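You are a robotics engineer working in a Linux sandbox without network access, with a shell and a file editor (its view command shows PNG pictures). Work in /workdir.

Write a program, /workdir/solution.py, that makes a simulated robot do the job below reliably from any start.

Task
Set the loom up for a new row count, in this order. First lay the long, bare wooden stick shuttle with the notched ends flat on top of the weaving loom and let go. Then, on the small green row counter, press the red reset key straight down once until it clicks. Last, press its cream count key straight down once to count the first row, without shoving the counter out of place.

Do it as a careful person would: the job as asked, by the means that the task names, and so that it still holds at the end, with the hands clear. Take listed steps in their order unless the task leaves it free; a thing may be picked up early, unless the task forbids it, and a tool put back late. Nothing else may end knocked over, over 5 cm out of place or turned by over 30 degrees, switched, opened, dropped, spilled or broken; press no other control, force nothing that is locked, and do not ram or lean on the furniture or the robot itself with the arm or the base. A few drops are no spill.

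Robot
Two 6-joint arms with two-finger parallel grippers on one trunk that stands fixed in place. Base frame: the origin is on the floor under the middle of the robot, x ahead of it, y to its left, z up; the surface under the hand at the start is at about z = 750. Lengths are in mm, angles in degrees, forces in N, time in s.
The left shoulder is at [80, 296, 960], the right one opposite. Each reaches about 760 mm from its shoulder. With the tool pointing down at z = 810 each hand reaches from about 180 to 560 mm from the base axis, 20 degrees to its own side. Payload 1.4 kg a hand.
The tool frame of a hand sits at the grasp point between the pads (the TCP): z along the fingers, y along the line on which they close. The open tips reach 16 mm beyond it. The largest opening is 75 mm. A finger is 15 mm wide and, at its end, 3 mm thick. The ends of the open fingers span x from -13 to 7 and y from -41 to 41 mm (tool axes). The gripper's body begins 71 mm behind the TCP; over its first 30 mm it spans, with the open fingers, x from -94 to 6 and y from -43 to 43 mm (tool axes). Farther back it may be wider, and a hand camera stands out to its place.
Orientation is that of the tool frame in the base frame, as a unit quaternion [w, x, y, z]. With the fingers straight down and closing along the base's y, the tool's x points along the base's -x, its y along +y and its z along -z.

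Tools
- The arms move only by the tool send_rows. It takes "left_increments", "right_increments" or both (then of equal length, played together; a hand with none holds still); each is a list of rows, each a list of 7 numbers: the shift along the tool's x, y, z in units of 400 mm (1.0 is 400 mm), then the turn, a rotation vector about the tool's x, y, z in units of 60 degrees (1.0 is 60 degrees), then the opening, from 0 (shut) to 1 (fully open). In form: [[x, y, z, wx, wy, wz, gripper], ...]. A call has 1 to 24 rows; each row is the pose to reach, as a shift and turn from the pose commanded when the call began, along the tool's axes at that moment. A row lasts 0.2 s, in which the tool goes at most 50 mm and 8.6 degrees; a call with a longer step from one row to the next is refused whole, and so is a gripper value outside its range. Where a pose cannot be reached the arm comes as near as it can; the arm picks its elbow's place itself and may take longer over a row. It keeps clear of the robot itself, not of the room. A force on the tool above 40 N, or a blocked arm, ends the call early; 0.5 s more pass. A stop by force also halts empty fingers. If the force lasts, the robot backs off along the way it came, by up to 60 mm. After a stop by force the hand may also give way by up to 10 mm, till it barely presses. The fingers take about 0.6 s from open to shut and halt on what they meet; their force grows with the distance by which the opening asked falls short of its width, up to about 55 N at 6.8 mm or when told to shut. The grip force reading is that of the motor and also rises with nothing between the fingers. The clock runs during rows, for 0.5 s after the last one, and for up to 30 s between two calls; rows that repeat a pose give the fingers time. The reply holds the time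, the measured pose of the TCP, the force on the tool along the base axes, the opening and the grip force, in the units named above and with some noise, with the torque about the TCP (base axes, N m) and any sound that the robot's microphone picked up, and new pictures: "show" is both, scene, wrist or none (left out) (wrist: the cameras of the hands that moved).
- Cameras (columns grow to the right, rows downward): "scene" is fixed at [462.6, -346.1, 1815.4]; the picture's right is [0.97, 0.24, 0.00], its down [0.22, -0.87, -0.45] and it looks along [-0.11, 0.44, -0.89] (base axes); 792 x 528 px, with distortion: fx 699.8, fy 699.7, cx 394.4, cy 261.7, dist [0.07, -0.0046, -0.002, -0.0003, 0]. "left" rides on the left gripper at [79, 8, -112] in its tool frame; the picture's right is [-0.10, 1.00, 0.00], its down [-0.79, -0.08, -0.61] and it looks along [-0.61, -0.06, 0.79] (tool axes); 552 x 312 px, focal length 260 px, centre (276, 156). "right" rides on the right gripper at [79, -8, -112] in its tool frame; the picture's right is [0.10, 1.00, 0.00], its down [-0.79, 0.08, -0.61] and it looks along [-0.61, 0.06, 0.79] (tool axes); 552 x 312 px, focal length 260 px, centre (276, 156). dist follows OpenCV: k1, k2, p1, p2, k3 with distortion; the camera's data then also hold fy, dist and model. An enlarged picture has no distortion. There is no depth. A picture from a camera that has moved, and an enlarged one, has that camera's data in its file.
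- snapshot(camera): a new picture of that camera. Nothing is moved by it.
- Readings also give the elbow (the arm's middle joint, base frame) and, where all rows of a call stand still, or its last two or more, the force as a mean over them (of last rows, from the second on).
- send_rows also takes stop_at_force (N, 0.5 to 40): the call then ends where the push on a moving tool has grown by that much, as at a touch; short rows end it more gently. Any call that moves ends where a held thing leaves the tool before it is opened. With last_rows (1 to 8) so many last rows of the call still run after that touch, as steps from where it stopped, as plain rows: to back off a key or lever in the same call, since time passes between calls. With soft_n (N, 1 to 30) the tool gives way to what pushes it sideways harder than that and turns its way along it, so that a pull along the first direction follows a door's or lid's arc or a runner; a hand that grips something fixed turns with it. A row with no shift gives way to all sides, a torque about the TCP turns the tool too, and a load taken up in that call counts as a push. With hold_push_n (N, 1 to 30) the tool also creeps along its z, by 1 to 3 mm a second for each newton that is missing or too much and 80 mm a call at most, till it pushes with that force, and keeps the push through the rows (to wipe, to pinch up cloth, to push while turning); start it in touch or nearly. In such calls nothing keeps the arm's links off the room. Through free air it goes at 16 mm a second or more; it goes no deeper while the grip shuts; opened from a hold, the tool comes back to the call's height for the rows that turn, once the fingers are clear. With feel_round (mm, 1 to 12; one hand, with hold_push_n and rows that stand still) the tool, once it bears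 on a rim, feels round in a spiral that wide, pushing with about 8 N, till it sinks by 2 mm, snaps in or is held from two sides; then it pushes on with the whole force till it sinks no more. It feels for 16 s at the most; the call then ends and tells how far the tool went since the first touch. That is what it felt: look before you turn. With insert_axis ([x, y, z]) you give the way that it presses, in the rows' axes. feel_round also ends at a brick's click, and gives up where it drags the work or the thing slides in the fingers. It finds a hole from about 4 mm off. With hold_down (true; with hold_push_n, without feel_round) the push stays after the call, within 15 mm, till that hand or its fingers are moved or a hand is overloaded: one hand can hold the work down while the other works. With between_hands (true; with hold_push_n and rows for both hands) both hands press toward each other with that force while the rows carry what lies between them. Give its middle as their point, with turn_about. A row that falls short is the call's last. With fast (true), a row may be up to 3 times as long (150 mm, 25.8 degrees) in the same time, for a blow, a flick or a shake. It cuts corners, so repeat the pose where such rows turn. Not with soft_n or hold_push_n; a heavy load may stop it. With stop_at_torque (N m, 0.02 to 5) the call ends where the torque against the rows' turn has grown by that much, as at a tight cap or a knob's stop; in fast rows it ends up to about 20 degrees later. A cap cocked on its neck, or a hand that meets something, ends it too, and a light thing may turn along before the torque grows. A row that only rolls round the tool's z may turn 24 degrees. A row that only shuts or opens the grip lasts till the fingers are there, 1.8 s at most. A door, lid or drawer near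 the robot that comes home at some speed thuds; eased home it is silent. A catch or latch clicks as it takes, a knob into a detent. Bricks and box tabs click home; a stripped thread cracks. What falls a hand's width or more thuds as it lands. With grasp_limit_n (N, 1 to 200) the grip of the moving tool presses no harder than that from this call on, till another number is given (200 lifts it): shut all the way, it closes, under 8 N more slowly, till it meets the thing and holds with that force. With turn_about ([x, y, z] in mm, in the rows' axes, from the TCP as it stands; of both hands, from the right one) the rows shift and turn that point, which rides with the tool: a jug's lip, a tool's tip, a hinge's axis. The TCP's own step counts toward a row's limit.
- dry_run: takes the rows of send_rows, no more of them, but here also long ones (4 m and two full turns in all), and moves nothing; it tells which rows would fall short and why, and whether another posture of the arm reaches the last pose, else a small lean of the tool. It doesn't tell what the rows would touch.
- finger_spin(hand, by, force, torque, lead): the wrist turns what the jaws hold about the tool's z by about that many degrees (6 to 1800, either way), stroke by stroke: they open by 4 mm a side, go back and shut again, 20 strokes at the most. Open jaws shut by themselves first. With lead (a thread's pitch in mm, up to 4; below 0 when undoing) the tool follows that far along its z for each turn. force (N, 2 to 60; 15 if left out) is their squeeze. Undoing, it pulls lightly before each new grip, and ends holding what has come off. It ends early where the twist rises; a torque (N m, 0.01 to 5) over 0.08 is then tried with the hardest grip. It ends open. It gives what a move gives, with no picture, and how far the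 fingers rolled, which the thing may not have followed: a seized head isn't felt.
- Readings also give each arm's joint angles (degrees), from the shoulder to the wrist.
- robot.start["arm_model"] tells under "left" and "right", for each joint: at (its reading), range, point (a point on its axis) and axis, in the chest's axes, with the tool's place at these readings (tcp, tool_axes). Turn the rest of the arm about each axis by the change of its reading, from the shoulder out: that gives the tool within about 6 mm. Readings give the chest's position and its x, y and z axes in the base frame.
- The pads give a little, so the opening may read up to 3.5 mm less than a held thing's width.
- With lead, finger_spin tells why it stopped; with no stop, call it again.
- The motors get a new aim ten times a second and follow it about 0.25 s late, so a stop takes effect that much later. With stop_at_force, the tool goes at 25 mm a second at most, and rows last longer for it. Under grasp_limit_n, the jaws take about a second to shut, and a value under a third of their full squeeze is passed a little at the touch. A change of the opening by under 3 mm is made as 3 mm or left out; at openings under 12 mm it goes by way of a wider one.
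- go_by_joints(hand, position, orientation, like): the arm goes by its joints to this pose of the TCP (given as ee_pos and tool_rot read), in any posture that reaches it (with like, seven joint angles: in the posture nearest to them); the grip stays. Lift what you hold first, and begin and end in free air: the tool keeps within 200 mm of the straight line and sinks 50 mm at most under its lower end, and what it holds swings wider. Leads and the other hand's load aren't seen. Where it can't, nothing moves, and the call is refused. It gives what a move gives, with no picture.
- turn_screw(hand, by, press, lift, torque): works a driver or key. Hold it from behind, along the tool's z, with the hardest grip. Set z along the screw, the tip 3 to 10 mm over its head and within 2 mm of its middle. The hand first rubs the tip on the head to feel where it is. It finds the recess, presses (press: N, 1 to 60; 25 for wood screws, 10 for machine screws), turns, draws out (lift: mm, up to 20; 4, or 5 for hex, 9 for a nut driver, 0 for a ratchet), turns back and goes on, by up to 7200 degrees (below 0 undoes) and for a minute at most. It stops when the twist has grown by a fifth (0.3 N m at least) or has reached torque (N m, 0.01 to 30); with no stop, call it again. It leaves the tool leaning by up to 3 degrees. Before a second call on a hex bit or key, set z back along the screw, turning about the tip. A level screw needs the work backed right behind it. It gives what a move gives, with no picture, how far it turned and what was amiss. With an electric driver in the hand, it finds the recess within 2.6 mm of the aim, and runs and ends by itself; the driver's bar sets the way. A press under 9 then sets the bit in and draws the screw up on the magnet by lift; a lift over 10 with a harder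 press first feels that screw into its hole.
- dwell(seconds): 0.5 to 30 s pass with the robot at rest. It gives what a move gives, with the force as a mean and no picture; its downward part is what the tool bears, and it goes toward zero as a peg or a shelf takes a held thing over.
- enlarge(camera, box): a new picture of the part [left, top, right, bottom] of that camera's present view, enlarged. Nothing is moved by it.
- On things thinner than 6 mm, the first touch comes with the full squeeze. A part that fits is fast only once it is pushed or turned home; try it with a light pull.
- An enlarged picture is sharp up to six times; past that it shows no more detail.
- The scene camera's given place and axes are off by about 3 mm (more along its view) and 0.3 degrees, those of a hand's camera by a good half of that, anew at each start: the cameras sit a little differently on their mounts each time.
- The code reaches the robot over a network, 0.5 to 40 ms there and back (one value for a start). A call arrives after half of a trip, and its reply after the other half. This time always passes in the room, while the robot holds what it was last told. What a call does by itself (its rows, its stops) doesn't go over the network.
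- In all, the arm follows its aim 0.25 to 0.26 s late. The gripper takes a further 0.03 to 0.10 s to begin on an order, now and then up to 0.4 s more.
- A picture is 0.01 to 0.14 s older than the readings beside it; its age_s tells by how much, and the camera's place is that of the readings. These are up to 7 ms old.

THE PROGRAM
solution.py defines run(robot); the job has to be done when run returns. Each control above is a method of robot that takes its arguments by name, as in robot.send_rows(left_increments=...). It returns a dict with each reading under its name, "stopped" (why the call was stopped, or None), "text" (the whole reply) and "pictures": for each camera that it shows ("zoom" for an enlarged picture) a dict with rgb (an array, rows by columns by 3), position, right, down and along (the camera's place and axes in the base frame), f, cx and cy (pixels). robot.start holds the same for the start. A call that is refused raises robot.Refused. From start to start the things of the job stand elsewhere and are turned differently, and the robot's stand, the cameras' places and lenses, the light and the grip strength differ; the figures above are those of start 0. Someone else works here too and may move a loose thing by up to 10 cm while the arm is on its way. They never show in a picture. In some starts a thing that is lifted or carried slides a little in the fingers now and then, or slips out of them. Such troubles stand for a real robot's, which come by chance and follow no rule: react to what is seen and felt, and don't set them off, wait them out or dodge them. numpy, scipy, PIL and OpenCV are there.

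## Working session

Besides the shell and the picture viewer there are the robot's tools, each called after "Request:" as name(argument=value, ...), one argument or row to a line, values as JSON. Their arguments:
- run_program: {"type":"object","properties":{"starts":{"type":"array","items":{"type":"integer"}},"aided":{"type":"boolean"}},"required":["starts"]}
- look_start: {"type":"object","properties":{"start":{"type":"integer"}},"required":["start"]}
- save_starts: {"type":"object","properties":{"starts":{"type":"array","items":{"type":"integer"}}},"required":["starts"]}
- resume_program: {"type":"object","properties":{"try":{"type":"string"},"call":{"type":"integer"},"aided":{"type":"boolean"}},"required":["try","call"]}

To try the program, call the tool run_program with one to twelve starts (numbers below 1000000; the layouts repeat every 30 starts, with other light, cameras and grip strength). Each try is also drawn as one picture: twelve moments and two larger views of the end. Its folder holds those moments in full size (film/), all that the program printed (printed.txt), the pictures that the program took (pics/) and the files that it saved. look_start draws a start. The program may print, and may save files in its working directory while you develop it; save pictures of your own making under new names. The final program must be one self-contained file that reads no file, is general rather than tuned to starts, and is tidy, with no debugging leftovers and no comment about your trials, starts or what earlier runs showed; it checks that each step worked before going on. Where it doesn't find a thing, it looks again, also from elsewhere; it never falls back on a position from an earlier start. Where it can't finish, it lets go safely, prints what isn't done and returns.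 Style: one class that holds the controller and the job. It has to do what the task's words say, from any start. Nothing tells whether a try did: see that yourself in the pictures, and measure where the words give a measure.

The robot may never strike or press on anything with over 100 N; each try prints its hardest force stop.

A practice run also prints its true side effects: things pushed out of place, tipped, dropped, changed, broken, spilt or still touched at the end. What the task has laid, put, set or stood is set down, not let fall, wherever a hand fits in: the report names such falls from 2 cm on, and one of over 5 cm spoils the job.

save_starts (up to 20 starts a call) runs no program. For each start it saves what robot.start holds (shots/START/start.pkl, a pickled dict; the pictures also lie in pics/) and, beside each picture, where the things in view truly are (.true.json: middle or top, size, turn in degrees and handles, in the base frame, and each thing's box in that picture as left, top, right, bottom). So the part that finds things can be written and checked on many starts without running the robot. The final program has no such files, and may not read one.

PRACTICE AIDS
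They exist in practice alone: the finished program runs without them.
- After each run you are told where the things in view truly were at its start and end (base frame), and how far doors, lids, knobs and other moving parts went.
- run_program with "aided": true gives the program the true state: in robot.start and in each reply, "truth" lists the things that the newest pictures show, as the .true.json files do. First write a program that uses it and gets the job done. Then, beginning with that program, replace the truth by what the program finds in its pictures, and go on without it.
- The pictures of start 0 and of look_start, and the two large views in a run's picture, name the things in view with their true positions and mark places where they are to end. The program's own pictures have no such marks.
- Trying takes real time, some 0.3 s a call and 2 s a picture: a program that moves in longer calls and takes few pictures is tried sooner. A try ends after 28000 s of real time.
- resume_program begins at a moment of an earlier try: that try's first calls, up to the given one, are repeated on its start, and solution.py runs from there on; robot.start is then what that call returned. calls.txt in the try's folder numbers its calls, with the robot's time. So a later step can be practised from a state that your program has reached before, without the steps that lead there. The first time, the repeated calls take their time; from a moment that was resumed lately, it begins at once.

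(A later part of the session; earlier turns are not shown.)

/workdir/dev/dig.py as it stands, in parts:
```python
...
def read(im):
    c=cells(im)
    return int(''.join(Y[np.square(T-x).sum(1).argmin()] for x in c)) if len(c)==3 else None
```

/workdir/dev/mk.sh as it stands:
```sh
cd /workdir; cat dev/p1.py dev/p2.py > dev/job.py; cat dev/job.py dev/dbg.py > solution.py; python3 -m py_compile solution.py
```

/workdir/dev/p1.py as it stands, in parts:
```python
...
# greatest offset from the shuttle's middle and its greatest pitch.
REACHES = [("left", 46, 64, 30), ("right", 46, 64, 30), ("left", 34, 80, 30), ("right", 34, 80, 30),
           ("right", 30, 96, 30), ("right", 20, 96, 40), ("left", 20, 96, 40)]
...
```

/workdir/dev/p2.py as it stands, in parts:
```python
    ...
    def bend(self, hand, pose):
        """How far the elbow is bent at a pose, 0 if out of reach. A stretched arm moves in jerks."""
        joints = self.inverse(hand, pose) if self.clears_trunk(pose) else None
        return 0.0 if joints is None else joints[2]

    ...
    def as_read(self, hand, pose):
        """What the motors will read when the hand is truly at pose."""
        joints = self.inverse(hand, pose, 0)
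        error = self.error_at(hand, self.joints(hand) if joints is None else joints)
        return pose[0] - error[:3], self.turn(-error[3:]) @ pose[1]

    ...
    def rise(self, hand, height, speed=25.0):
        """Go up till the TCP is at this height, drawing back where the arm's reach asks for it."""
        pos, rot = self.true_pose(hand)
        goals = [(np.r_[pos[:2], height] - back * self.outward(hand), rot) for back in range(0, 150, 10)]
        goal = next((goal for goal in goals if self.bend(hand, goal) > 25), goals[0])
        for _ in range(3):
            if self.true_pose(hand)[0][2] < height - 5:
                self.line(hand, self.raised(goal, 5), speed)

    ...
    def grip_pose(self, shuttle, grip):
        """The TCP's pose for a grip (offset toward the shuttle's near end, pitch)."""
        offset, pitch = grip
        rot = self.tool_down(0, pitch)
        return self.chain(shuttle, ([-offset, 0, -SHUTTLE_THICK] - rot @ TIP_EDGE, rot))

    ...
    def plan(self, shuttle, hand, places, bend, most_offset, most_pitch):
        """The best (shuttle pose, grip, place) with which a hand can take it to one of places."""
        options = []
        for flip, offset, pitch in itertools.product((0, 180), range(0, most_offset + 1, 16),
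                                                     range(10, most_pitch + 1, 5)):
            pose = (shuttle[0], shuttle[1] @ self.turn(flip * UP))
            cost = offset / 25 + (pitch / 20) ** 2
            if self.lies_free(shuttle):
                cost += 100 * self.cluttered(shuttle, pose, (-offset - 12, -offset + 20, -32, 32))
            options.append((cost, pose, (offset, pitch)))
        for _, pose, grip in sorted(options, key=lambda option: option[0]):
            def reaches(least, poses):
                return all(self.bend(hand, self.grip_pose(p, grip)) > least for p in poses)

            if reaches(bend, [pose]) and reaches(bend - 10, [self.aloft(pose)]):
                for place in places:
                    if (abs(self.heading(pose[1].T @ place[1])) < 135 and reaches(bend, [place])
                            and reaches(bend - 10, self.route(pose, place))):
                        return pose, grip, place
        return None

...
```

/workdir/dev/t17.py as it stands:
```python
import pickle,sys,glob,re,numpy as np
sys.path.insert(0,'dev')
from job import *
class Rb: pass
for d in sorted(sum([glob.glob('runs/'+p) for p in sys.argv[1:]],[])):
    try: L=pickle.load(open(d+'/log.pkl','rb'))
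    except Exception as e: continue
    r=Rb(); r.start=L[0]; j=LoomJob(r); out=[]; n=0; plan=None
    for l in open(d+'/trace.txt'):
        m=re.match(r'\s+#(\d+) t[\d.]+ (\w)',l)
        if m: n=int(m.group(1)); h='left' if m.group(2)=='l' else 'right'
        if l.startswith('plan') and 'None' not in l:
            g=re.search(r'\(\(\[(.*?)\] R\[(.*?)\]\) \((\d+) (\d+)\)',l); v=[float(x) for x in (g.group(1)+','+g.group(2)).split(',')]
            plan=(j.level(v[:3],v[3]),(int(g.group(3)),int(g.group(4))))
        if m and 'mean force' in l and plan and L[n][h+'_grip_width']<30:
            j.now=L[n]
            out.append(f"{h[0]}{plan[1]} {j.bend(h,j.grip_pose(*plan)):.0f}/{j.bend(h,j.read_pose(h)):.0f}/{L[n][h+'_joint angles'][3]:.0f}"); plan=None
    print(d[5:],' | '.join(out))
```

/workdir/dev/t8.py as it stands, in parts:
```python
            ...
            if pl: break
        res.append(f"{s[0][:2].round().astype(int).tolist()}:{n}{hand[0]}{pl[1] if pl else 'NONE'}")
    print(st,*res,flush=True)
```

```bash
cd /workdir && cp dev/p1.py dev/p1_021.py && cp dev/p2.py dev/p2_021.py && python3 - <<'E'
s=open('dev/p2.py').read()
old="""            cost = offset / 25 + (pitch / 20) ** 2
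"""
new="""            stretch = max(68 - self.bend(hand, self.grip_pose(pose, (offset, pitch))), 0)
            cost = offset / 25 + (pitch / 20) ** 2 + (stretch / 9) ** 2
"""
assert old in s; s=s.replace(old,new)
old="""        goal = next((goal for goal in goals if self.bend(hand, goal) > 25), goals[0])
"""
new="""        goal = next((goal for goal in goals if self.bend(hand, self.as_read(hand, goal)) > 28), goals[0])
"""
assert old in s; s=s.replace(old,new)
open('dev/p2.py','w').write(s)
s=open('dev/p1.py').read()
s=s.replace('REACHES = [("left", 46, 64, 30)','REACHES = [("left", 50, 64, 30)')
open('dev/p1.py','w').write(s)
s=open('dev/t8.py').read()
s=s.replace("""{pl[1] if pl else 'NONE'}")""","""{pl[1] if pl else 'NONE'}"+(f"b{j.bend(hand,j.grip_pose(*pl[:2])):.0f}/{j.bend(hand,j.grip_pose(pl[2],pl[1])):.0f}" if pl else ''))""")
open('dev/t8.py','w').write(s)
E
sh dev/mk.sh; cd dev; nproc; time (for i in 0 1 2 3 4 5; do OMP_NUM_THREADS=1 python3 t8.py $i > /tmp/t8_$i.txt 2>&1 & done; wait); cat /tmp/t8_?.txt | sort -n | sed 's/, /,/g'
```

```text
2
0 [574,-32]:0l(64,30)b61/79 [635,-16]:2l(80,30)b58/79 [652,-78]:1r(64,30)b61/60 [491,-56]:0l(32,30)b59/80 [665,-30]:3r(80,30)b55/66
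1 [591,-47]:0l(64,30)b51/71 [533,-17]:0l(32,30)b66/74 [524,-69]:0l(32,30)b65/74 [506,-69]:0l(32,30)b67/74
2 [535,17]:0l(16,25)b67/55 [561,-42]:0l(48,30)b68/57 [525,-62]:0l(32,30)b67/57 [527,69]:0l(0,20)b65/51 [581,80]:0l(0,30)b66/56
3 [616,-43]:1r(64,30)b60/74 [636,-101]:1r(48,30)b61/79 [566,-21]:0l(48,30)b68/73 [611,-101]:1r(48,30)b62/79 [547,-51]:0l(48,30)b67/73
4 [566,3]:0l(32,30)b67/80 [641,-7]:2l(80,30)b60/79 [508,59]:0l(0,20)b70/77 [607,-39]:1r(64,30)b65/60 [472,16]:0l(0,15)b65/75
5 [566,-25]:0l(64,30)b60/71 [476,-34]:0l(0,25)b64/75 [527,10]:0l(0,30)b66/75 [616,-9]:1r(64,30)b68/74
6 [415,-51]:0l(0,20)b68/93 [391,22]:0l(0,10)b86/91 [451,-15]:0l(0,20)b67/93 [354,-106]:0l(0,20)b66/93
7 [509,-38]:0l(16,30)b64/74 [446,-20]:0l(0,15)b63/73 [529,29]:0l(0,25)b64/75 [606,-60]:1r(32,30)b66/64
8 [531,-53]:0l(64,30)b51/71 [484,-106]:1r(0,10)b71/72 [465,0]:0l(0,20)b69/74 [464,-58]:0l(32,30)b52/74
9 [525,-47]:0l(32,30)b64/74 [609,-69]:1r(48,30)b64/69 [499,-125]:0l(64,30)b60/71 [575,-55]:0l(64,30)b60/71 [577,-88]:1r(0,30)b67/67
10 [446,-58]:0l(0,25)b61/93 [526,-87]:1r(0,20)b71/66 [389,-58]:0l(0,15)b68/92
11 [456,-39]:0l(0,25)b70/75 [510,-117]:0l(64,30)b52/72 [424,-106]:0l(0,30)b69/75 [434,-87]:0l(16,30)b62/74
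12 [574,-57]:0l(64,30)b60/71 [536,-148]:1r(0,15)b65/71 [509,-3]:0l(0,25)b67/75 [489,-71]:0l(0,30)b61/75 [632,-104]:1r(32,30)b61/76
13 [507,-33]:0l(16,30)b63/74 [440,-92]:0l(48,30)b53/73 [456,-43]:0l(0,25)b66/75
14 [502,-40]:0l(0,30)b62/64 [568,13]:0l(16,30)b64/64 [548,-79]:1r(0,25)b69/60 [446,-113]:0l(32,30)b65/63 [439,-83]:0l(0,30)b60/64
15 [533,-53]:0l(32,30)b66/74 [620,-36]:1r(64,30)b56/74 [591,-16]:0l(64,30)b67/72 [530,-118]:0l(64,30)b50/72
16 [433,-33]:0l(0,15)b63/92 [375,46]:0l(0,10)b95/91 [386,-93]:0l(0,25)b63/93 [400,-100]:0l(0,25)b63/93
17 [505,-58]:0l(32,30)b62/92 [572,-125]:1r(0,25)b64/73 [590,-57]:1r(16,30)b62/72 [526,11]:0l(16,25)b67/93 [468,24]:0l(0,15)b68/92
18 [490,-56]:0l(0,30)b63/93 [455,15]:0l(0,15)b70/92 [438,-14]:0l(0,15)b67/92 [447,-99]:0l(0,30)b67/93 [512,-145]:1r(0,10)b66/76
19 [519,-38]:0l(32,30)b64/63 [569,-103]:1r(0,25)b65/59 [553,-91]:1r(0,25)b69/59 [521,-114]:0l(64,30)b53/61 [483,-122]:1r(0,10)b74/76
20 [480,11]:0l(0,20)b67/77 [409,-52]:0l(0,15)b63/75 [454,-59]:0l(0,25)b63/79 [496,85]:0l(0,15)b72/75 [465,-39]:0l(0,25)b65/79
21 [597,-35]:1r(32,30)b64/64 [548,-112]:1r(0,20)b66/66 [528,-27]:0l(16,30)b62/74
22 [636,-55]:1r(64,30)b59/74 [648,-139]:1r(64,30)b67/82 [588,0]:0l(48,30)b67/62 [696,-68]:3r(80,30)b45/78 [632,-124]:1r(48,30)b61/79
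23 [508,-45]:0l(16,30)b66/75 [531,-114]:0l(64,30)b56/72 [529,-107]:0l(64,30)b51/72 [514,30]:0l(0,20)b62/74 [591,5]:0l(64,30)b61/72
24 [560,-48]:0l(48,30)b65/62 [532,-3]:0l(0,30)b69/64 [582,-117]:1r(16,30)b65/72 [516,-19]:0l(16,25)b68/63 [513,-75]:0l(16,30)b61/64
25 [523,19]:0l(0,25)b65/54 [584,-51]:1r(16,30)b64/58 [512,92]:0l(0,15)b67/63 [509,-62]:0l(32,30)b61/57
26 [476,-40]:0l(0,25)b66/93 [407,20]:0l(0,10)b80/91 [485,-119]:0l(48,30)b64/91 [504,13]:0l(0,20)b62/93 [537,12]:0l(16,25)b68/93
27 [553,-42]:1r(16,25)b68/64 [598,-88]:1r(16,30)b68/72 [473,-79]:1r(0,10)b70/68
28 [450,-83]:0l(16,30)b64/55 [484,-152]:1r(0,10)b79/86 [410,-27]:0l(0,10)b65/73 [379,-83]:0l(0,15)b65/71 [374,-25]:0l(0,10)b78/73
29 [429,-33]:0l(0,15)b65/92 [350,24]:0l(0,10)b97/91 [396,-110]:0l(0,25)b63/93 [391,-81]:0l(0,20)b71/93
real	2m17.823s
user	4m30.042s
sys	0m1.025s
```

Request:
run_program(
  starts=[0,27,61,62,64,69,72,75,81,85,88,68],
  aided=true,
)

```text
start 0: the program ran to its end; ended at 105 s after 93 calls; force stops 0; side effects: none; picture: runs/022_start0/film.png
truly, at the start (base frame, mm): long stick shuttle middle [574.0, -32.0, 753.0], turned -180.0 degrees; weaving loom middle [494.0, 294.0, 763.0], turned -14.0 degrees; row counter reset key middle [301.0, -10.0, 771.0], slid to -0.0 (shut 0.0, open 2.0); row counter count key middle [301.0, -44.0, 771.0], slid to -0.0 (shut 0.0, open 2.0); yellow weft yarn middle [353.0, 199.0, 766.0]; yellow weft yarn middle [352.0, 200.0, 766.0]; yellow weft yarn middle [330.0, 195.0, 768.0]; yellow weft yarn middle [327.0, 196.0, 768.0]; yellow weft yarn middle [341.0, 211.0, 759.0]; yellow weft yarn middle [338.0, 215.0, 758.0]; white weft yarn middle [385.0, 155.0, 757.0]; white weft yarn middle [383.0, 154.0,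 757.0]; copper weaving needle middle [413.0, 107.0, 752.0], turned 6.0 degrees; warp thread middle [550.0, 212.0, 773.0]; warp thread middle [551.0, 217.0, 773.0]; warp thread middle [553.0, 223.0, 773.0]
truly, at the end (base frame, mm): long stick shuttle middle [511.0, 298.0, 774.0], turned -105.0 degrees; weaving loom middle [494.0, 294.0, 763.0], turned -14.0 degrees; row counter reset key middle [301.0, -10.0, 771.0], slid to -0.0 (shut 0.0, open 2.0); row counter count key middle [301.0, -44.0, 771.0], slid to -0.0 (shut 0.0, open 2.0); kitchen scale middle [340.0, -510.0, 759.0], turned 90.0 degrees; thin cream skein middle [300.0, 637.0, 763.0]; small green yarn ball middle [351.0, 573.0, 764.0]; speckled white skein middle [269.0, 701.0, 771.0]; pale green skein middle [313.0, 710.0, 766.0]; white skein middle [403.0, 618.0, 769.0]; kitchen scale tare button middle [426.0, -455.0, 769.0], slid to -0.0 (shut 0.0, open 2.0); small red skein middle [360.0, 713.0, 758.0]; thick straw skein middle [367.0, 745.0, 777.0]; small shuttle with beige yarn middle [354.0, -304.0, 755.0], turned -170.0 degrees; small shuttle with white yarn middle [342.0, -252.0, 755.0], turned -174.0 degrees; grey and orange skein middle [351.0, 834.0, 767.0]
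truly, parts that move: row counter reset key slides from 0 (shut) to 2 (open) mm: -0 at the start, -0 to 1.5 on the way, -0 at the end; row counter count key slides from 0 (shut) to 2 (open) mm: -0 at the start, -0 to 1.5 on the way, -0 at the end; kitchen scale tare button slides from 0 (shut) to 2 (open) mm: -0 at the start, -0 to -0 on the way, -0 at the end; warp beam wing nut turns from 0 (shut) to 180 (open) degrees: 0 at the start, 0 to 0 on the way, 0 at the end; cloth beam wing nut turns from 0 (shut) to 180 (open) degrees: 0 at the start, 0 to 0 on the way, 0 at the end
The shuttle lies on the loom and the counter is at row 1.

start 27: the program ran to its end; ended at 166 s after 146 calls; force stops 0; side effects: none; picture: runs/022_start27/film.png
truly, at the start (base frame, mm): long stick shuttle middle [553.0, -42.0, 753.0], turned 17.0 degrees; weaving loom middle [494.0, 244.0, 763.0], turned -14.0 degrees; row counter reset key middle [301.0, -60.0, 771.0], slid to -0.0 (shut 0.0, open 2.0); row counter count key middle [301.0, -94.0, 771.0], slid to -0.0 (shut 0.0, open 2.0); small shuttle with yellow yarn middle [330.0, -250.0, 755.0], turned -178.0 degrees; row counter middle [290.0, -80.0, 759.0], turned 90.0 degrees; small shuttle with white yarn middle [342.0, -302.0, 755.0], turned -174.0 degrees; long silver weaving needle middle [510.0, -175.0, 752.0], turned 90.0 degrees; yellow weft yarn middle [327.0, 146.0, 768.0]; yellow weft yarn middle [330.0, 145.0, 768.0]; yellow weft yarn middle [353.0, 149.0, 766.0]; yellow weft yarn middle [352.0, 150.0, 766.0]; yellow weft yarn middle [338.0, 165.0, 758.0]; yellow weft yarn middle [341.0, 161.0, 759.0]; small shuttle with beige yarn middle [354.0, -354.0, 755.0], turned -170.0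 degrees; white weft yarn middle [383.0, 104.0, 757.0]
truly, at the end (base frame, mm): long stick shuttle middle [520.0, 237.0, 774.0], turned 76.0 degrees; weaving loom middle [494.0, 244.0, 763.0], turned -14.0 degrees; row counter reset key middle [301.0, -60.0, 771.0], slid to -0.0 (shut 0.0, open 2.0); row counter count key middle [301.0, -94.0, 771.0], slid to -0.0 (shut 0.0, open 2.0); thin cream skein middle [301.0, 587.0, 763.0]; speckled white skein middle [269.0, 651.0, 771.0]; kitchen scale middle [340.0, -560.0, 759.0], turned 90.0 degrees; small green yarn ball middle [351.0, 522.0, 764.0]; pale green skein middle [313.0, 660.0, 766.0]; white skein middle [403.0, 568.0, 769.0]; thick straw skein middle [367.0, 694.0, 777.0]; kitchen scale tare button middle [426.0, -505.0, 769.0], slid to -0.0 (shut 0.0, open 2.0); small shuttle with beige yarn middle [354.0, -354.0, 755.0], turned -170.0 degrees; small shuttle with white yarn middle [342.0, -302.0, 755.0], turned -174.0 degrees; knot of waste yarn middle [465.0, -383.0, 758.0]; small shuttle with yellow yarn middle [330.0, -250.0, 755.0], turned -178.0 degrees
truly, parts that move: row counter reset key slides from 0 (shut) to 2 (open) mm: -0 at the start, -0 to 1.5 on the way, -0 at the end; row counter count key slides from 0 (shut) to 2 (open) mm: -0 at the start, -0 to 1.5 on the way, -0 at the end; warp beam wing nut turns from 0 (shut) to 180 (open) degrees: 0 at the start, 0 to 0 on the way, 0 at the end; cloth beam wing nut turns from 0 (shut) to 180 (open) degrees: 0 at the start, 0 to 0 on the way, 0 at the end; kitchen scale tare button slides from 0 (shut) to 2 (open) mm: -0 at the start, -0 to -0 on the way, -0 at the end
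The shuttle lies on the loom and the counter is at row 1.

start 61: the program ran to its end; ended at 114 s after 97 calls; force stops 0; side effects: none; picture: runs/022_start61/film.png
truly, at the start (base frame, mm): long stick shuttle middle [591.0, -47.0, 753.0], turned -4.0 degrees; weaving loom middle [494.0, 244.0, 763.0], turned -14.0 degrees; row counter reset key middle [301.0, -60.0, 771.0], slid to -0.0 (shut 0.0, open 2.0); row counter count key middle [301.0, -94.0, 771.0], slid to -0.0 (shut 0.0, open 2.0); cloth beam wing nut middle [236.0, 129.0, 764.0], turned to 0.0 degrees (shut 0.0, open 180.0); row counter middle [290.0, -80.0, 759.0], turned 90.0 degrees; yellow weft yarn middle [327.0, 146.0, 768.0]; yellow weft yarn middle [330.0, 145.0, 768.0]; small shuttle with yellow yarn middle [330.0, -250.0, 755.0], turned -178.0 degrees; yellow weft yarn middle [353.0, 149.0, 766.0]; yellow weft yarn middle [352.0, 150.0, 766.0]; copper weaving needle middle [326.0, 55.0, 753.0], turned -87.0 degrees; yellow weft yarn middle [338.0, 165.0, 758.0]; yellow weft yarn middle [341.0, 161.0, 759.0]; white weft yarn middle [383.0, 104.0, 757.0]; white weft yarn middle [385.0, 105.0, 757.0]
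truly, at the end (base frame, mm): long stick shuttle middle [522.0, 249.0, 774.0], turned 76.0 degrees; weaving loom middle [494.0, 244.0, 763.0], turned -14.0 degrees; row counter reset key middle [301.0, -60.0, 771.0], slid to -0.0 (shut 0.0, open 2.0); row counter count key middle [301.0, -94.0, 771.0], slid to -0.0 (shut 0.0, open 2.0); thin cream skein middle [300.0, 587.0, 763.0]; speckled white skein middle [269.0, 651.0, 771.0]; small green yarn ball middle [351.0, 523.0, 764.0]; kitchen scale middle [340.0, -560.0, 759.0], turned 90.0 degrees; pale green skein middle [313.0, 660.0, 766.0]; white skein middle [403.0, 568.0, 769.0]; kitchen scale tare button middle [426.0, -505.0, 769.0], slid to -0.0 (shut 0.0, open 2.0); thick straw skein middle [367.0, 695.0, 777.0]; small shuttle with beige yarn middle [354.0, -354.0, 755.0], turned -170.0 degrees; small shuttle with white yarn middle [342.0, -302.0, 755.0], turned -174.0 degrees; knot of waste yarn middle [466.0, -383.0, 758.0]; rubber stamp middle [540.0, -490.0, 789.0], turned 95.0 degrees
truly, parts that move: row counter reset key slides from 0 (shut) to 2 (open) mm: -0 at the start, -0 to 1.5 on the way, -0 at the end; row counter count key slides from 0 (shut) to 2 (open) mm: -0 at the start, -0 to 1.5 on the way, -0 at the end; cloth beam wing nut turns from 0 (shut) to 180 (open) degrees: 0 at the start, 0 to 0 on the way, 0 at the end; kitchen scale tare button slides from 0 (shut) to 2 (open) mm: -0 at the start, -0 to -0 on the way, -0 at the end; warp beam wing nut turns from 0 (shut) to 180 (open) degrees: 0 at the start, 0 to 0 on the way, 0 at the end
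The shuttle lies on the loom and the counter is at row 1.

start 62: the program ran to its end; ended at 107 s after 94 calls; force stops 0; side effects: none; picture: runs/022_start62/film.png
truly, at the start (base frame, mm): long stick shuttle middle [535.0, 17.0, 753.0], turned 172.0 degrees; weaving loom middle [544.0, 294.0, 763.0], turned -14.0 degrees; row counter reset key middle [351.0, -10.0, 771.0], slid to -0.0 (shut 0.0, open 2.0); row counter count key middle [351.0, -44.0, 771.0], slid to -0.0 (shut 0.0, open 2.0); yellow weft yarn middle [377.0, 196.0, 768.0]; yellow weft yarn middle [380.0, 195.0, 768.0]; cloth beam wing nut middle [286.0, 179.0, 764.0], turned to 0.0 degrees (shut 0.0, open 180.0); row counter middle [340.0, -30.0, 759.0], turned 90.0 degrees; yellow weft yarn middle [388.0, 215.0, 758.0]; yellow weft yarn middle [403.0, 199.0, 766.0]; yellow weft yarn middle [402.0, 200.0, 766.0]; yellow weft yarn middle [391.0, 211.0, 759.0]; small shuttle with yellow yarn middle [380.0, -200.0, 755.0], turned -178.0 degrees; white weft yarn middle [433.0, 154.0, 757.0]; white weft yarn middle [435.0, 154.0, 757.0]; small shuttle with white yarn middle [392.0, -252.0, 755.0], turned -174.0 degrees
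truly, at the end (base frame, mm): long stick shuttle middle [577.0, 290.0, 774.0], turned -104.0 degrees; weaving loom middle [544.0, 294.0, 763.0], turned -14.0 degrees; row counter reset key middle [351.0, -10.0, 771.0], slid to -0.0 (shut 0.0, open 2.0); row counter count key middle [351.0, -44.0, 771.0], slid to -0.0 (shut 0.0, open 2.0); thin cream skein middle [351.0, 637.0, 763.0]; kitchen scale middle [390.0, -510.0, 759.0], turned 90.0 degrees; small green yarn ball middle [401.0, 572.0, 764.0]; speckled white skein middle [319.0, 701.0, 771.0]; pale green skein middle [363.0, 710.0, 766.0]; white skein middle [453.0, 618.0, 769.0]; kitchen scale tare button middle [476.0, -455.0, 769.0], slid to -0.0 (shut 0.0, open 2.0); small red skein middle [411.0, 713.0, 758.0]; thick straw skein middle [417.0, 744.0, 777.0]; small shuttle with beige yarn middle [404.0, -304.0, 755.0], turned -170.0 degrees; small shuttle with white yarn middle [392.0, -252.0, 755.0], turned -174.0 degrees; grey and orange skein middle [401.0, 834.0, 767.0]
truly, parts that move: row counter reset key slides from 0 (shut) to 2 (open) mm: -0 at the start, -0 to 1.5 on the way, -0 at the end; row counter count key slides from 0 (shut) to 2 (open) mm: -0 at the start, -0 to 1.5 on the way, -0 at the end; cloth beam wing nut turns from 0 (shut) to 180 (open) degrees: 0 at the start, 0 to 0 on the way, 0 at the end; kitchen scale tare button slides from 0 (shut) to 2 (open) mm: -0 at the start, -0 to -0 on the way, -0 at the end; warp beam wing nut turns from 0 (shut) to 180 (open) degrees: 0 at the start, 0 to 0 on the way, 0 at the end
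The shuttle lies on the loom and the counter is at row 1.

start 64: the program ran to its end; ended at 111 s after 93 calls; force stops 0; side effects: none; picture: runs/022_start64/film.png
truly, at the start (base frame, mm): long stick shuttle middle [566.0, 3.0, 753.0], turned -7.0 degrees; weaving loom middle [494.0, 294.0, 763.0], turned -14.0 degrees; row counter reset key middle [301.0, -10.0, 771.0], slid to -0.0 (shut 0.0, open 2.0); row counter count key middle [301.0, -44.0, 771.0], slid to -0.0 (shut 0.0, open 2.0); yellow weft yarn middle [327.0, 196.0, 768.0]; row counter middle [290.0, -30.0, 759.0], turned 90.0 degrees; yellow weft yarn middle [330.0, 195.0, 768.0]; yellow weft yarn middle [353.0, 199.0, 766.0]; yellow weft yarn middle [352.0, 200.0, 766.0]; small shuttle with yellow yarn middle [330.0, -200.0, 755.0], turned -178.0 degrees; yellow weft yarn middle [338.0, 215.0, 758.0]; yellow weft yarn middle [341.0, 211.0, 759.0]; cloth beam wing nut middle [236.0, 179.0, 764.0], turned to 0.0 degrees (shut 0.0, open 180.0); white weft yarn middle [383.0, 154.0, 757.0]; white weft yarn middle [385.0, 154.0, 757.0]; small shuttle with white yarn middle [342.0, -252.0, 755.0], turned -174.0 degrees
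truly, at the end (base frame, mm): long stick shuttle middle [516.0, 291.0, 774.0], turned 76.0 degrees; weaving loom middle [494.0, 294.0, 763.0], turned -14.0 degrees; row counter reset key middle [301.0, -10.0, 771.0], slid to -0.0 (shut 0.0, open 2.0); row counter count key middle [301.0, -44.0, 771.0], slid to -0.0 (shut 0.0, open 2.0); kitchen scale middle [340.0, -510.0, 759.0], turned 90.0 degrees; thin cream skein middle [301.0, 637.0, 763.0]; small green yarn ball middle [351.0, 572.0, 764.0]; speckled white skein middle [269.0, 701.0, 771.0]; white skein middle [403.0, 618.0, 769.0]; pale green skein middle [313.0, 710.0, 766.0]; kitchen scale tare button middle [426.0, -455.0, 769.0], slid to -0.0 (shut 0.0, open 2.0); small red skein middle [361.0, 713.0, 758.0]; thick straw skein middle [367.0, 744.0, 777.0]; small shuttle with beige yarn middle [354.0, -304.0, 755.0], turned -170.0 degrees; small shuttle with white yarn middle [342.0, -252.0, 755.0], turned -174.0 degrees; knot of waste yarn middle [465.0, -333.0, 758.0]
truly, parts that move: row counter reset key slides from 0 (shut) to 2 (open) mm: -0 at the start, -0 to 1.5 on the way, -0 at the end; row counter count key slides from 0 (shut) to 2 (open) mm: -0 at the start, -0 to 1.5 on the way, -0 at the end; cloth beam wing nut turns from 0 (shut) to 180 (open) degrees: 0 at the start, 0 to 0 on the way, 0 at the end; kitchen scale tare button slides from 0 (shut) to 2 (open) mm: -0 at the start, -0 to -0 on the way, -0 at the end; warp beam wing nut turns from 0 (shut) to 180 (open) degrees: 0 at the start, 0 to 0 on the way, 0 at the end
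The shuttle lies on the loom and the counter is at row 1.

start 69: the program ran to its end; ended at 107 s after 94 calls; force stops 0; side effects: none; picture: runs/022_start69/film.png
truly, at the start (base frame, mm): long stick shuttle middle [525.0, -47.0, 753.0], turned -3.0 degrees; weaving loom middle [494.0, 244.0, 763.0], turned -14.0 degrees; row counter reset key middle [301.0, -60.0, 771.0], slid to -0.0 (shut 0.0, open 2.0); row counter count key middle [301.0, -94.0, 771.0], slid to -0.0 (shut 0.0, open 2.0); small shuttle with yellow yarn middle [330.0, -250.0, 755.0], turned -178.0 degrees; small shuttle with white yarn middle [342.0, -302.0, 755.0], turned -174.0 degrees; long silver weaving needle middle [510.0, -175.0, 752.0], turned 90.0 degrees; row counter middle [290.0, -80.0, 759.0], turned 90.0 degrees; yellow weft yarn middle [327.0, 146.0, 768.0]; yellow weft yarn middle [330.0, 145.0, 768.0]; yellow weft yarn middle [353.0, 149.0, 766.0]; yellow weft yarn middle [352.0, 150.0, 766.0]; yellow weft yarn middle [338.0, 165.0, 758.0]; yellow weft yarn middle [341.0, 161.0, 759.0]; small shuttle with beige yarn middle [354.0, -354.0, 755.0], turned -170.0 degrees; white weft yarn middle [383.0, 104.0, 757.0]
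truly, at the end (base frame, mm): long stick shuttle middle [520.0, 245.0, 774.0], turned 76.0 degrees; weaving loom middle [494.0, 244.0, 763.0], turned -14.0 degrees; row counter reset key middle [301.0, -60.0, 771.0], slid to -0.0 (shut 0.0, open 2.0); row counter count key middle [301.0, -94.0, 771.0], slid to -0.0 (shut 0.0, open 2.0); thin cream skein middle [301.0, 587.0, 763.0]; speckled white skein middle [269.0, 651.0, 771.0]; small green yarn ball middle [351.0, 522.0, 764.0]; kitchen scale middle [340.0, -560.0, 759.0], turned 90.0 degrees; pale green skein middle [313.0, 660.0, 766.0]; white skein middle [403.0, 568.0, 769.0]; small red skein middle [361.0, 663.0, 758.0]; thick straw skein middle [367.0, 694.0, 777.0]; kitchen scale tare button middle [426.0, -505.0, 769.0], slid to -0.0 (shut 0.0, open 2.0); small shuttle with beige yarn middle [354.0, -354.0, 755.0], turned -170.0 degrees; small shuttle with white yarn middle [342.0, -302.0, 755.0], turned -174.0 degrees; grey and orange skein middle [351.0, 784.0, 767.0]
truly, parts that move: row counter reset key slides from 0 (shut) to 2 (open) mm: -0 at the start, -0 to 1.5 on the way, -0 at the end; row counter count key slides from 0 (shut) to 2 (open) mm: -0 at the start, -0 to 1.5 on the way, -0 at the end; kitchen scale tare button slides from 0 (shut) to 2 (open) mm: -0 at the start, -0 to -0 on the way, -0 at the end; warp beam wing nut turns from 0 (shut) to 180 (open) degrees: 0 at the start, 0 to 0 on the way, 0 at the end; cloth beam wing nut turns from 0 (shut) to 180 (open) degrees: 0 at the start, 0 to 0 on the way, 0 at the end
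The shuttle lies on the loom and the counter is at row 1.

start 72: the program ran to its end; ended at 104 s after 93 calls; force stops 0; side effects: none; picture: runs/022_start72/film.png
truly, at the start (base frame, mm): long stick shuttle middle [574.0, -57.0, 753.0], turned 171.0 degrees; weaving loom middle [494.0, 244.0, 763.0], turned -14.0 degrees; row counter reset key middle [301.0, -60.0, 771.0], slid to -0.0 (shut 0.0, open 2.0); row counter count key middle [301.0, -94.0, 771.0], slid to -0.0 (shut 0.0, open 2.0); small shuttle with yellow yarn middle [330.0, -250.0, 755.0], turned -178.0 degrees; row counter middle [290.0, -80.0, 759.0], turned 90.0 degrees; yellow weft yarn middle [327.0, 146.0, 768.0]; yellow weft yarn middle [330.0, 145.0, 768.0]; small shuttle with white yarn middle [342.0, -302.0, 755.0], turned -174.0 degrees; yellow weft yarn middle [353.0, 149.0, 766.0]; yellow weft yarn middle [352.0, 150.0, 766.0]; yellow weft yarn middle [338.0, 165.0, 758.0]; yellow weft yarn middle [341.0, 161.0, 759.0]; long silver weaving needle middle [510.0, -175.0, 752.0], turned 90.0 degrees; white weft yarn middle [383.0, 104.0, 757.0]; white weft yarn middle [385.0, 104.0, 757.0]
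truly, at the end (base frame, mm): long stick shuttle middle [518.0, 246.0, 774.0], turned -105.0 degrees; weaving loom middle [494.0, 244.0, 763.0], turned -14.0 degrees; row counter reset key middle [301.0, -60.0, 771.0], slid to -0.0 (shut 0.0, open 2.0); row counter count key middle [301.0, -94.0, 771.0], slid to -0.0 (shut 0.0, open 2.0); thin cream skein middle [301.0, 587.0, 763.0]; speckled white skein middle [269.0, 651.0, 771.0]; kitchen scale middle [340.0, -560.0, 759.0], turned 90.0 degrees; small green yarn ball middle [351.0, 522.0, 764.0]; pale green skein middle [313.0, 660.0, 766.0]; white skein middle [403.0, 568.0, 769.0]; small red skein middle [361.0, 663.0, 758.0]; thick straw skein middle [367.0, 694.0, 777.0]; kitchen scale tare button middle [426.0, -505.0, 769.0], slid to -0.0 (shut 0.0, open 2.0); small shuttle with beige yarn middle [354.0, -354.0, 755.0], turned -170.0 degrees; small shuttle with white yarn middle [342.0, -302.0, 755.0], turned -174.0 degrees; grey and orange skein middle [351.0, 784.0, 767.0]
truly, parts that move: row counter reset key slides from 0 (shut) to 2 (open) mm: -0 at the start, -0 to 1.5 on the way, -0 at the end; row counter count key slides from 0 (shut) to 2 (open) mm: -0 at the start, -0 to 1.5 on the way, -0 at the end; kitchen scale tare button slides from 0 (shut) to 2 (open) mm: -0 at the start, -0 to -0 on the way, -0 at the end; warp beam wing nut turns from 0 (shut) to 180 (open) degrees: 0 at the start, 0 to 0 on the way, 0 at the end; cloth beam wing nut turns from 0 (shut) to 180 (open) degrees: 0 at the start, 0 to 0 on the way, 0 at the end
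The shuttle lies on the loom and the counter is at row 1.

start 75: the program ran to its end; ended at 107 s after 93 calls; force stops 0; side effects: none; picture: runs/022_start75/film.png
truly, at the start (base frame, mm): long stick shuttle middle [533.0, -53.0, 753.0], turned -15.0 degrees; weaving loom middle [494.0, 244.0, 763.0], turned -14.0 degrees; row counter reset key middle [301.0, -60.0, 771.0], slid to -0.0 (shut 0.0, open 2.0); row counter count key middle [301.0, -94.0, 771.0], slid to -0.0 (shut 0.0, open 2.0); yellow weft yarn middle [353.0, 149.0, 766.0]; yellow weft yarn middle [330.0, 145.0, 768.0]; yellow weft yarn middle [327.0, 146.0, 768.0]; yellow weft yarn middle [352.0, 150.0, 766.0]; yellow weft yarn middle [341.0, 161.0, 759.0]; yellow weft yarn middle [338.0, 165.0, 758.0]; white weft yarn middle [383.0, 104.0, 757.0]; white weft yarn middle [385.0, 104.0, 757.0]; row counter middle [290.0, -80.0, 759.0], turned 90.0 degrees; copper weaving needle middle [326.0, 55.0, 753.0], turned -87.0 degrees; copper weaving needle middle [413.0, 57.0, 752.0], turned 6.0 degrees; warp thread middle [550.0, 162.0, 773.0]
truly, at the end (base frame, mm): long stick shuttle middle [521.0, 254.0, 774.0], turned 76.0 degrees; weaving loom middle [494.0, 244.0, 763.0], turned -14.0 degrees; row counter reset key middle [301.0, -61.0, 771.0], slid to -0.0 (shut 0.0, open 2.0); row counter count key middle [300.0, -95.0, 771.0], slid to -0.0 (shut 0.0, open 2.0); thin cream skein middle [301.0, 587.0, 763.0]; kitchen scale middle [340.0, -560.0, 759.0], turned 90.0 degrees; speckled white skein middle [269.0, 651.0, 771.0]; small green yarn ball middle [351.0, 522.0, 764.0]; pale green skein middle [313.0, 660.0, 766.0]; white skein middle [403.0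, 568.0, 769.0]; kitchen scale tare button middle [426.0, -505.0, 769.0], slid to -0.0 (shut 0.0, open 2.0); small red skein middle [361.0, 663.0, 758.0]; thick straw skein middle [367.0, 694.0, 777.0]; small shuttle with beige yarn middle [354.0, -354.0, 755.0], turned -170.0 degrees; small shuttle with white yarn middle [342.0, -302.0, 755.0], turned -174.0 degrees; knot of waste yarn middle [465.0, -383.0, 758.0]
truly, parts that move: row counter reset key slides from 0 (shut) to 2 (open) mm: -0 at the start, -0 to 1.5 on the way, -0 at the end; row counter count key slides from 0 (shut) to 2 (open) mm: -0 at the start, -0 to 1.5 on the way, -0 at the end; kitchen scale tare button slides from 0 (shut) to 2 (open) mm: -0 at the start, -0 to -0 on the way, -0 at the end; warp beam wing nut turns from 0 (shut) to 180 (open) degrees: 0 at the start, 0 to 0 on the way, 0 at the end; cloth beam wing nut turns from 0 (shut) to 180 (open) degrees: 0 at the start, 0 to 0 on the way, 0 at the end
The shuttle lies on the loom and the counter is at row 1.

start 81: the program ran to its end; ended at 164 s after 145 calls; force stops 0; side effects: none; picture: runs/022_start81/film.png
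truly, at the start (base frame, mm): long stick shuttle middle [597.0, -35.0, 753.0], turned -169.0 degrees; weaving loom middle [494.0, 244.0, 763.0], turned -14.0 degrees; row counter reset key middle [301.0, -60.0, 771.0], slid to -0.0 (shut 0.0, open 2.0); row counter count key middle [301.0, -94.0, 771.0], slid to -0.0 (shut 0.0, open 2.0); row counter middle [290.0, -80.0, 759.0], turned 90.0 degrees; small shuttle with yellow yarn middle [330.0, -250.0, 755.0], turned -178.0 degrees; long silver weaving needle middle [510.0, -175.0, 752.0], turned 90.0 degrees; yellow weft yarn middle [327.0, 146.0, 768.0]; yellow weft yarn middle [330.0, 145.0, 768.0]; yellow weft yarn middle [353.0, 149.0, 766.0]; yellow weft yarn middle [352.0, 150.0, 766.0]; small shuttle with white yarn middle [342.0, -302.0, 755.0], turned -174.0 degrees; yellow weft yarn middle [341.0, 161.0, 759.0]; yellow weft yarn middle [338.0, 165.0, 758.0]; white weft yarn middle [383.0, 104.0, 757.0]; white weft yarn middle [385.0, 104.0, 757.0]
truly, at the end (base frame, mm): long stick shuttle middle [518.0, 245.0, 774.0], turned -106.0 degrees; weaving loom middle [494.0, 244.0, 763.0], turned -14.0 degrees; row counter reset key middle [301.0, -60.0, 771.0], slid to -0.0 (shut 0.0, open 2.0); row counter count key middle [301.0, -94.0, 771.0], slid to -0.0 (shut 0.0, open 2.0); thin cream skein middle [301.0, 587.0, 763.0]; speckled white skein middle [269.0, 651.0, 771.0]; kitchen scale middle [340.0, -560.0, 759.0], turned 90.0 degrees; small green yarn ball middle [351.0, 522.0, 764.0]; pale green skein middle [313.0, 660.0, 766.0]; white skein middle [403.0, 568.0, 769.0]; small red skein middle [361.0, 663.0, 758.0]; thick straw skein middle [367.0, 694.0, 777.0]; kitchen scale tare button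 middle [426.0, -505.0, 769.0], slid to -0.0 (shut 0.0, open 2.0); small shuttle with beige yarn middle [354.0, -354.0, 755.0], turned -170.0 degrees; grey and orange skein middle [351.0, 784.0, 767.0]; small shuttle with white yarn middle [342.0, -302.0, 755.0], turned -174.0 degrees
truly, parts that move: row counter reset key slides from 0 (shut) to 2 (open) mm: -0 at the start, -0 to 1.5 on the way, -0 at the end; row counter count key slides from 0 (shut) to 2 (open) mm: -0 at the start, -0 to 1.5 on the way, -0 at the end; kitchen scale tare button slides from 0 (shut) to 2 (open) mm: -0 at the start, -0 to -0 on the way, -0 at the end; warp beam wing nut turns from 0 (shut) to 180 (open) degrees: 0 at the start, 0 to 0 on the way, 0 at the end; cloth beam wing nut turns from 0 (shut) to 180 (open) degrees: 0 at the start, 0 to 0 on the way, 0 at the end
The shuttle lies on the loom and the counter is at row 1.

start 85: the program ran to its end; ended at 181 s after 146 calls; force stops 0; side effects: none; picture: runs/022_start85/film.png
truly, at the start (base frame, mm): long stick shuttle middle [523.0, 19.0, 753.0], turned 172.0 degrees; weaving loom middle [544.0, 294.0, 763.0], turned -14.0 degrees; row counter reset key middle [351.0, -10.0, 771.0], slid to -0.0 (shut 0.0, open 2.0); row counter count key middle [351.0, -44.0, 771.0], slid to -0.0 (shut 0.0, open 2.0); row counter middle [340.0, -30.0, 759.0], turned 90.0 degrees; cloth beam wing nut middle [286.0, 179.0, 764.0], turned to 0.0 degrees (shut 0.0, open 180.0); small shuttle with yellow yarn middle [380.0, -200.0, 755.0], turned -178.0 degrees; yellow weft yarn middle [377.0, 196.0, 768.0]; yellow weft yarn middle [380.0, 195.0, 768.0]; yellow weft yarn middle [403.0, 199.0, 766.0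]; yellow weft yarn middle [402.0, 200.0, 766.0]; copper weaving needle middle [376.0, 105.0, 753.0], turned -87.0 degrees; yellow weft yarn middle [388.0, 215.0, 758.0]; yellow weft yarn middle [391.0, 211.0, 759.0]; small shuttle with white yarn middle [392.0, -252.0, 755.0], turned -174.0 degrees; white weft yarn middle [433.0, 154.0, 757.0]
truly, at the end (base frame, mm): long stick shuttle middle [566.0, 291.0, 774.0], turned -104.0 degrees; weaving loom middle [544.0, 294.0, 763.0], turned -14.0 degrees; row counter reset key middle [351.0, -10.0, 771.0], slid to -0.0 (shut 0.0, open 2.0); row counter count key middle [351.0, -44.0, 771.0], slid to -0.0 (shut 0.0, open 2.0); thin cream skein middle [350.0, 638.0, 763.0]; kitchen scale middle [390.0, -510.0, 759.0], turned 90.0 degrees; small green yarn ball middle [401.0, 573.0, 764.0]; speckled white skein middle [319.0, 701.0, 771.0]; pale green skein middle [363.0, 710.0, 766.0]; white skein middle [453.0, 618.0, 769.0]; kitchen scale tare button middle [476.0, -455.0, 769.0], slid to -0.0 (shut 0.0, open 2.0); small red skein middle [410.0, 713.0, 758.0]; thick straw skein middle [417.0, 745.0, 777.0]; small shuttle with beige yarn middle [404.0, -304.0, 755.0], turned -170.0 degrees; small shuttle with white yarn middle [392.0, -252.0, 755.0], turned -174.0 degrees; grey and orange skein middle [401.0, 834.0, 767.0]
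truly, parts that move: row counter reset key slides from 0 (shut) to 2 (open) mm: -0 at the start, -0 to 1.5 on the way, -0 at the end; row counter count key slides from 0 (shut) to 2 (open) mm: -0 at the start, -0 to 1.5 on the way, -0 at the end; cloth beam wing nut turns from 0 (shut) to 180 (open) degrees: 0 at the start, 0 to 0 on the way, 0 at the end; kitchen scale tare button slides from 0 (shut) to 2 (open) mm: -0 at the start, -0 to -0 on the way, -0 at the end; warp beam wing nut turns from 0 (shut) to 180 (open) degrees: 0 at the start, 0 to 0 on the way, 0 at the end
The shuttle lies on the loom and the counter is at row 1.

start 88: the program ran to its end; ended at 109 s after 100 calls; force stops 0; side effects: none; picture: runs/022_start88/film.png
truly, at the start (base frame, mm): long stick shuttle middle [450.0, -83.0, 753.0], turned -95.0 degrees; weaving loom middle [494.0, 294.0, 763.0], turned -14.0 degrees; row counter reset key middle [301.0, -10.0, 771.0], slid to -0.0 (shut 0.0, open 2.0); row counter count key middle [301.0, -44.0, 771.0], slid to -0.0 (shut 0.0, open 2.0); yellow weft yarn middle [327.0, 196.0, 768.0]; yellow weft yarn middle [330.0, 195.0, 768.0]; cloth beam wing nut middle [236.0, 179.0, 764.0], turned to 0.0 degrees (shut 0.0, open 180.0); yellow weft yarn middle [353.0, 199.0, 766.0]; yellow weft yarn middle [352.0, 200.0, 766.0]; yellow weft yarn middle [341.0, 211.0, 759.0]; yellow weft yarn middle [338.0, 215.0, 758.0]; copper weaving needle middle [326.0, 105.0, 753.0], turned -87.0 degrees; white weft yarn middle [383.0, 154.0, 757.0]; white weft yarn middle [385.0, 155.0, 757.0]; row counter middle [290.0, -30.0, 759.0], turned 90.0 degrees; small shuttle with yellow yarn middle [330.0, -200.0, 755.0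], turned -178.0 degrees
truly, at the end (base frame, mm): long stick shuttle middle [523.0, 301.0, 774.0], turned -86.0 degrees; weaving loom middle [494.0, 294.0, 763.0], turned -14.0 degrees; row counter reset key middle [301.0, -10.0, 771.0], slid to -0.0 (shut 0.0, open 2.0); row counter count key middle [301.0, -44.0, 771.0], slid to -0.0 (shut 0.0, open 2.0); kitchen scale middle [340.0, -510.0, 759.0], turned 90.0 degrees; thin cream skein middle [300.0, 637.0, 763.0]; small green yarn ball middle [351.0, 573.0, 764.0]; speckled white skein middle [269.0, 701.0, 771.0]; white skein middle [403.0, 618.0, 769.0]; pale green skein middle [313.0, 710.0, 766.0]; kitchen scale tare button middle [426.0, -455.0, 769.0], slid to -0.0 (shut 0.0, open 2.0); small red skein middle [360.0, 713.0, 758.0]; thick straw skein middle [367.0, 745.0, 777.0]; small shuttle with beige yarn middle [354.0, -304.0, 755.0], turned -170.0 degrees; small shuttle with white yarn middle [342.0, -252.0, 755.0], turned -174.0 degrees; grey and orange skein middle [351.0, 834.0, 767.0]
truly, parts that move: row counter reset key slides from 0 (shut) to 2 (open) mm: -0 at the start, -0 to 1.5 on the way, -0 at the end; row counter count key slides from 0 (shut) to 2 (open) mm: -0 at the start, -0 to 1.5 on the way, -0 at the end; cloth beam wing nut turns from 0 (shut) to 180 (open) degrees: 0 at the start, 0 to 0 on the way, 0 at the end; kitchen scale tare button slides from 0 (shut) to 2 (open) mm: -0 at the start, -0 to -0 on the way, -0 at the end; warp beam wing nut turns from 0 (shut) to 180 (open) degrees: 0 at the start, 0 to 0 on the way, 0 at the end
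The shuttle lies on the loom and the counter is at row 1.

start 68: the program ran to its end; ended at 104 s after 93 calls; force stops 0; side effects: none; picture: runs/022_start68/film.png
truly, at the start (base frame, mm): long stick shuttle middle [531.0, -53.0, 753.0], turned 15.0 degrees; weaving loom middle [494.0, 244.0, 763.0], turned -14.0 degrees; row counter reset key middle [301.0, -60.0, 771.0], slid to -0.0 (shut 0.0, open 2.0); row counter count key middle [301.0, -94.0, 771.0], slid to -0.0 (shut 0.0, open 2.0); yellow weft yarn middle [327.0, 146.0, 768.0]; yellow weft yarn middle [330.0, 145.0, 768.0]; yellow weft yarn middle [353.0, 149.0, 766.0]; yellow weft yarn middle [352.0, 150.0, 766.0]; yellow weft yarn middle [341.0, 161.0, 759.0]; yellow weft yarn middle [338.0, 165.0, 758.0]; row counter middle [290.0, -80.0, 759.0], turned 90.0 degrees; cloth beam wing nut middle [236.0, 129.0, 764.0], turned to 0.0 degrees (shut 0.0, open 180.0); white weft yarn middle [383.0, 104.0, 757.0]; white weft yarn middle [385.0, 105.0, 757.0]; copper weaving needle middle [326.0, 55.0, 753.0], turned -87.0 degrees; small shuttle with yellow yarn middle [330.0, -250.0, 755.0], turned -178.0 degrees
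truly, at the end (base frame, mm): long stick shuttle middle [526.0, 245.0, 774.0], turned 76.0 degrees; weaving loom middle [494.0, 244.0, 763.0], turned -14.0 degrees; row counter reset key middle [301.0, -60.0, 771.0], slid to -0.0 (shut 0.0, open 2.0); row counter count key middle [301.0, -94.0, 771.0], slid to -0.0 (shut 0.0, open 2.0); thin cream skein middle [300.0, 587.0, 763.0]; small green yarn ball middle [351.0, 523.0, 764.0]; speckled white skein middle [269.0, 651.0, 771.0]; kitchen scale middle [340.0, -560.0, 759.0], turned 90.0 degrees; pale green skein middle [313.0, 660.0, 766.0]; white skein middle [403.0, 568.0, 769.0]; small red skein middle [360.0, 663.0, 758.0]; thick straw skein middle [367.0, 695.0, 777.0]; kitchen scale tare button middle [426.0, -505.0, 769.0], slid to -0.0 (shut 0.0, open 2.0); small shuttle with beige yarn middle [354.0, -354.0, 755.0], turned -170.0 degrees; small shuttle with white yarn middle [342.0, -302.0, 755.0], turned -174.0 degrees; grey and orange skein middle [351.0, 784.0, 767.0]
truly, parts that move: row counter reset key slides from 0 (shut) to 2 (open) mm: -0 at the start, -0 to 1.5 on the way, -0 at the end; row counter count key slides from 0 (shut) to 2 (open) mm: -0 at the start, -0 to 1.5 on the way, -0 at the end; cloth beam wing nut turns from 0 (shut) to 180 (open) degrees: 0 at the start, 0 to 0 on the way, 0 at the end; kitchen scale tare button slides from 0 (shut) to 2 (open) mm: -0 at the start, -0 to -0 on the way, -0 at the end; warp beam wing nut turns from 0 (shut) to 180 (open) degrees: 0 at the start, 0 to 0 on the way, 0 at the end
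The shuttle lies on the loom and the counter is at row 1.
```

```bash
cd /workdir && python3 dev/sum2.py '022_*'; python3 dev/t17.py '022_*' | tr '\n' ';'
```

```text
== 022_start0 S(574,-32,753/-180/0) 
  plan [572, -30, 757, 0, 0, 0] g(48 30) td-2.1 z844/1 z832/2 z834/2 z837/3 z833/3 z794/3 td-2.6 S(511,298,774/-105/1) 0?? 0?? c1 000 000 c1 001
== 022_start27 S(553,-42,753/17/0) 
  plan [555, -37, 757, 17, 0, 0] g(0 30) td3.9 SWUNG z821/1 z824/1 z821/2 z766/1 td3.6 S(535,-46,753/-9/0) 
  plan [538, -41, 757, -9, 0, 0] g(32 30) td0.3 z832/0 z833/2 z826/3 z829/3 z832/3 z789/3 td-0.3 S(520,237,774/76/1) 0?? 0?? c1 000 000 c1 001
== 022_start61 S(591,-47,753/-4/0) 
  plan [592, -40, 757, -4, 0, 0] g(64 30) td0.1 z828/0 z832/0 z828/0 z837/1 z837/1 z795/0 td-5.1 S(522,249,774/76/1) 0?? 0?? c1 000 000 c1 001
== 022_start62 S(535,17,753/172/0) 
  plan [538, 17, 757, -8, 0, 0] g(0 30) td0.2 z830/0 z830/0 z829/1 z838/2 z839/1 z797/1 td-6.5 S(577,290,774/-104/1) 0?? 0?? c1 000 000 c1 001
== 022_start64 S(566,3,753/-7/0) 
  plan [572, -1, 757, -7, 0, 0] g(32 30) td-0.1 z828/0 z832/0 z831/0 z838/1 z836/1 z797/1 td-6.2 S(516,291,774/76/1) 0?? 0?? c1 000 000 c1 001
== 022_start68 S(531,-53,753/15/0) 
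  plan [532, -46, 757, 15, 0, 0] g(64 30) td2.1 z829/0 z828/1 z827/1 z835/1 z832/1 z794/1 td-6.4 S(526,245,774/76/1) 0?? 0?? c1 000 000 c1 001
== 022_start69 S(525,-47,753/-3/0) 
  plan [526, -44, 757, -3, 0, 0] g(32 30) td0.2 z829/0 z831/0 z830/1 z836/1 z835/2 z795/1 td-4.6 S(520,245,774/76/1) 0?? 0?? c1 000 000 c1 001
== 022_start72 S(574,-57,753/171/0) 
  plan [572, -64, 757, -9, 0, 0] g(64 30) td0.4 z829/1 z831/1 z827/1 z835/1 z836/1 z794/1 td-5.3 S(518,246,774/-105/1) 0?? 0?? c1 000 000 c1 001
== 022_start75 S(533,-53,753/-15/0) 
  plan [537, -48, 757, -15, 0, 0] g(32 30) td-2.1 z830/0 z833/1 z831/0 z841/1 z840/1 z799/1 td-6.1 S(521,254,774/76/1) 0?? 0?? c1 000 000 c1 001
== 022_start81 S(597,-35,753/-169/0) 
  plan [594, -37, 757, 11, 0, 0] g(32 30) td-1.7 SWUNG z831/0 z832/0 z829/0 z772/0 td-1.4 S(540,-37,753/170/0) 
  plan [538, -39, 757, -10, 0, 0] g(32 30) td0.1 z829/0 z832/1 z827/1 z831/3 z834/3 z793/3 td-3.1 S(518,245,774/-106/0) 0?? 0?? c1 000 000 c1 001
== 022_start85 S(523,19,753/172/0) 
  plan [524, 18, 757, -8, 0, 0] g(0 25) sight! pick! S(579,-5,753/172/0) 
  plan [581, -6, 757, -8, 0, 0] g(48 30) td-0.6 z826/1 SLIP carry! S(520,60,753/-176/180) 
  plan [522, 58, 757, 4, 0, 0] g(0 20) td-1.5 SWUNG z830/179 z831/179 z829/179 z835/179 z837/179 z793/179 td-5.5 S(566,291,774/-104/179) 0?? 0?? c1 000 000 c1 001
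== 022_start88 S(450,-83,753/-95/0) 
  plan [456, -82, 757, -95, 0, 0] g(16 30) td0.5 z828/0 z833/1 z833/1 z838/1 z834/0 z795/0 td-5.5 S(523,301,774/-86/1) 0?? 0?? c1 000 000 c1 001
022_start0 l(48, 30) 56/48/48;022_start27 r(0, 30) 69/78/78 | l(32, 30) 65/53/52;022_start61 l(64, 30) 54/50/50;022_start62 l(0, 30) 69/71/71;022_start64 l(32, 30) 63/65/64;022_start68 l(64, 30) 54/55/55;022_start69 l(32, 30) 65/64/64;022_start72 l(64, 30) 58/58/58;022_start75 l(32, 30) 66/70/70;022_start81 r(32, 30) 66/59/59 | l(32, 30) 67/59/59;022_start85 l(48, 30) 66/67/67 | l(0, 20) 63/66/66;022_start88 l(16, 30) 62/61/61;
```

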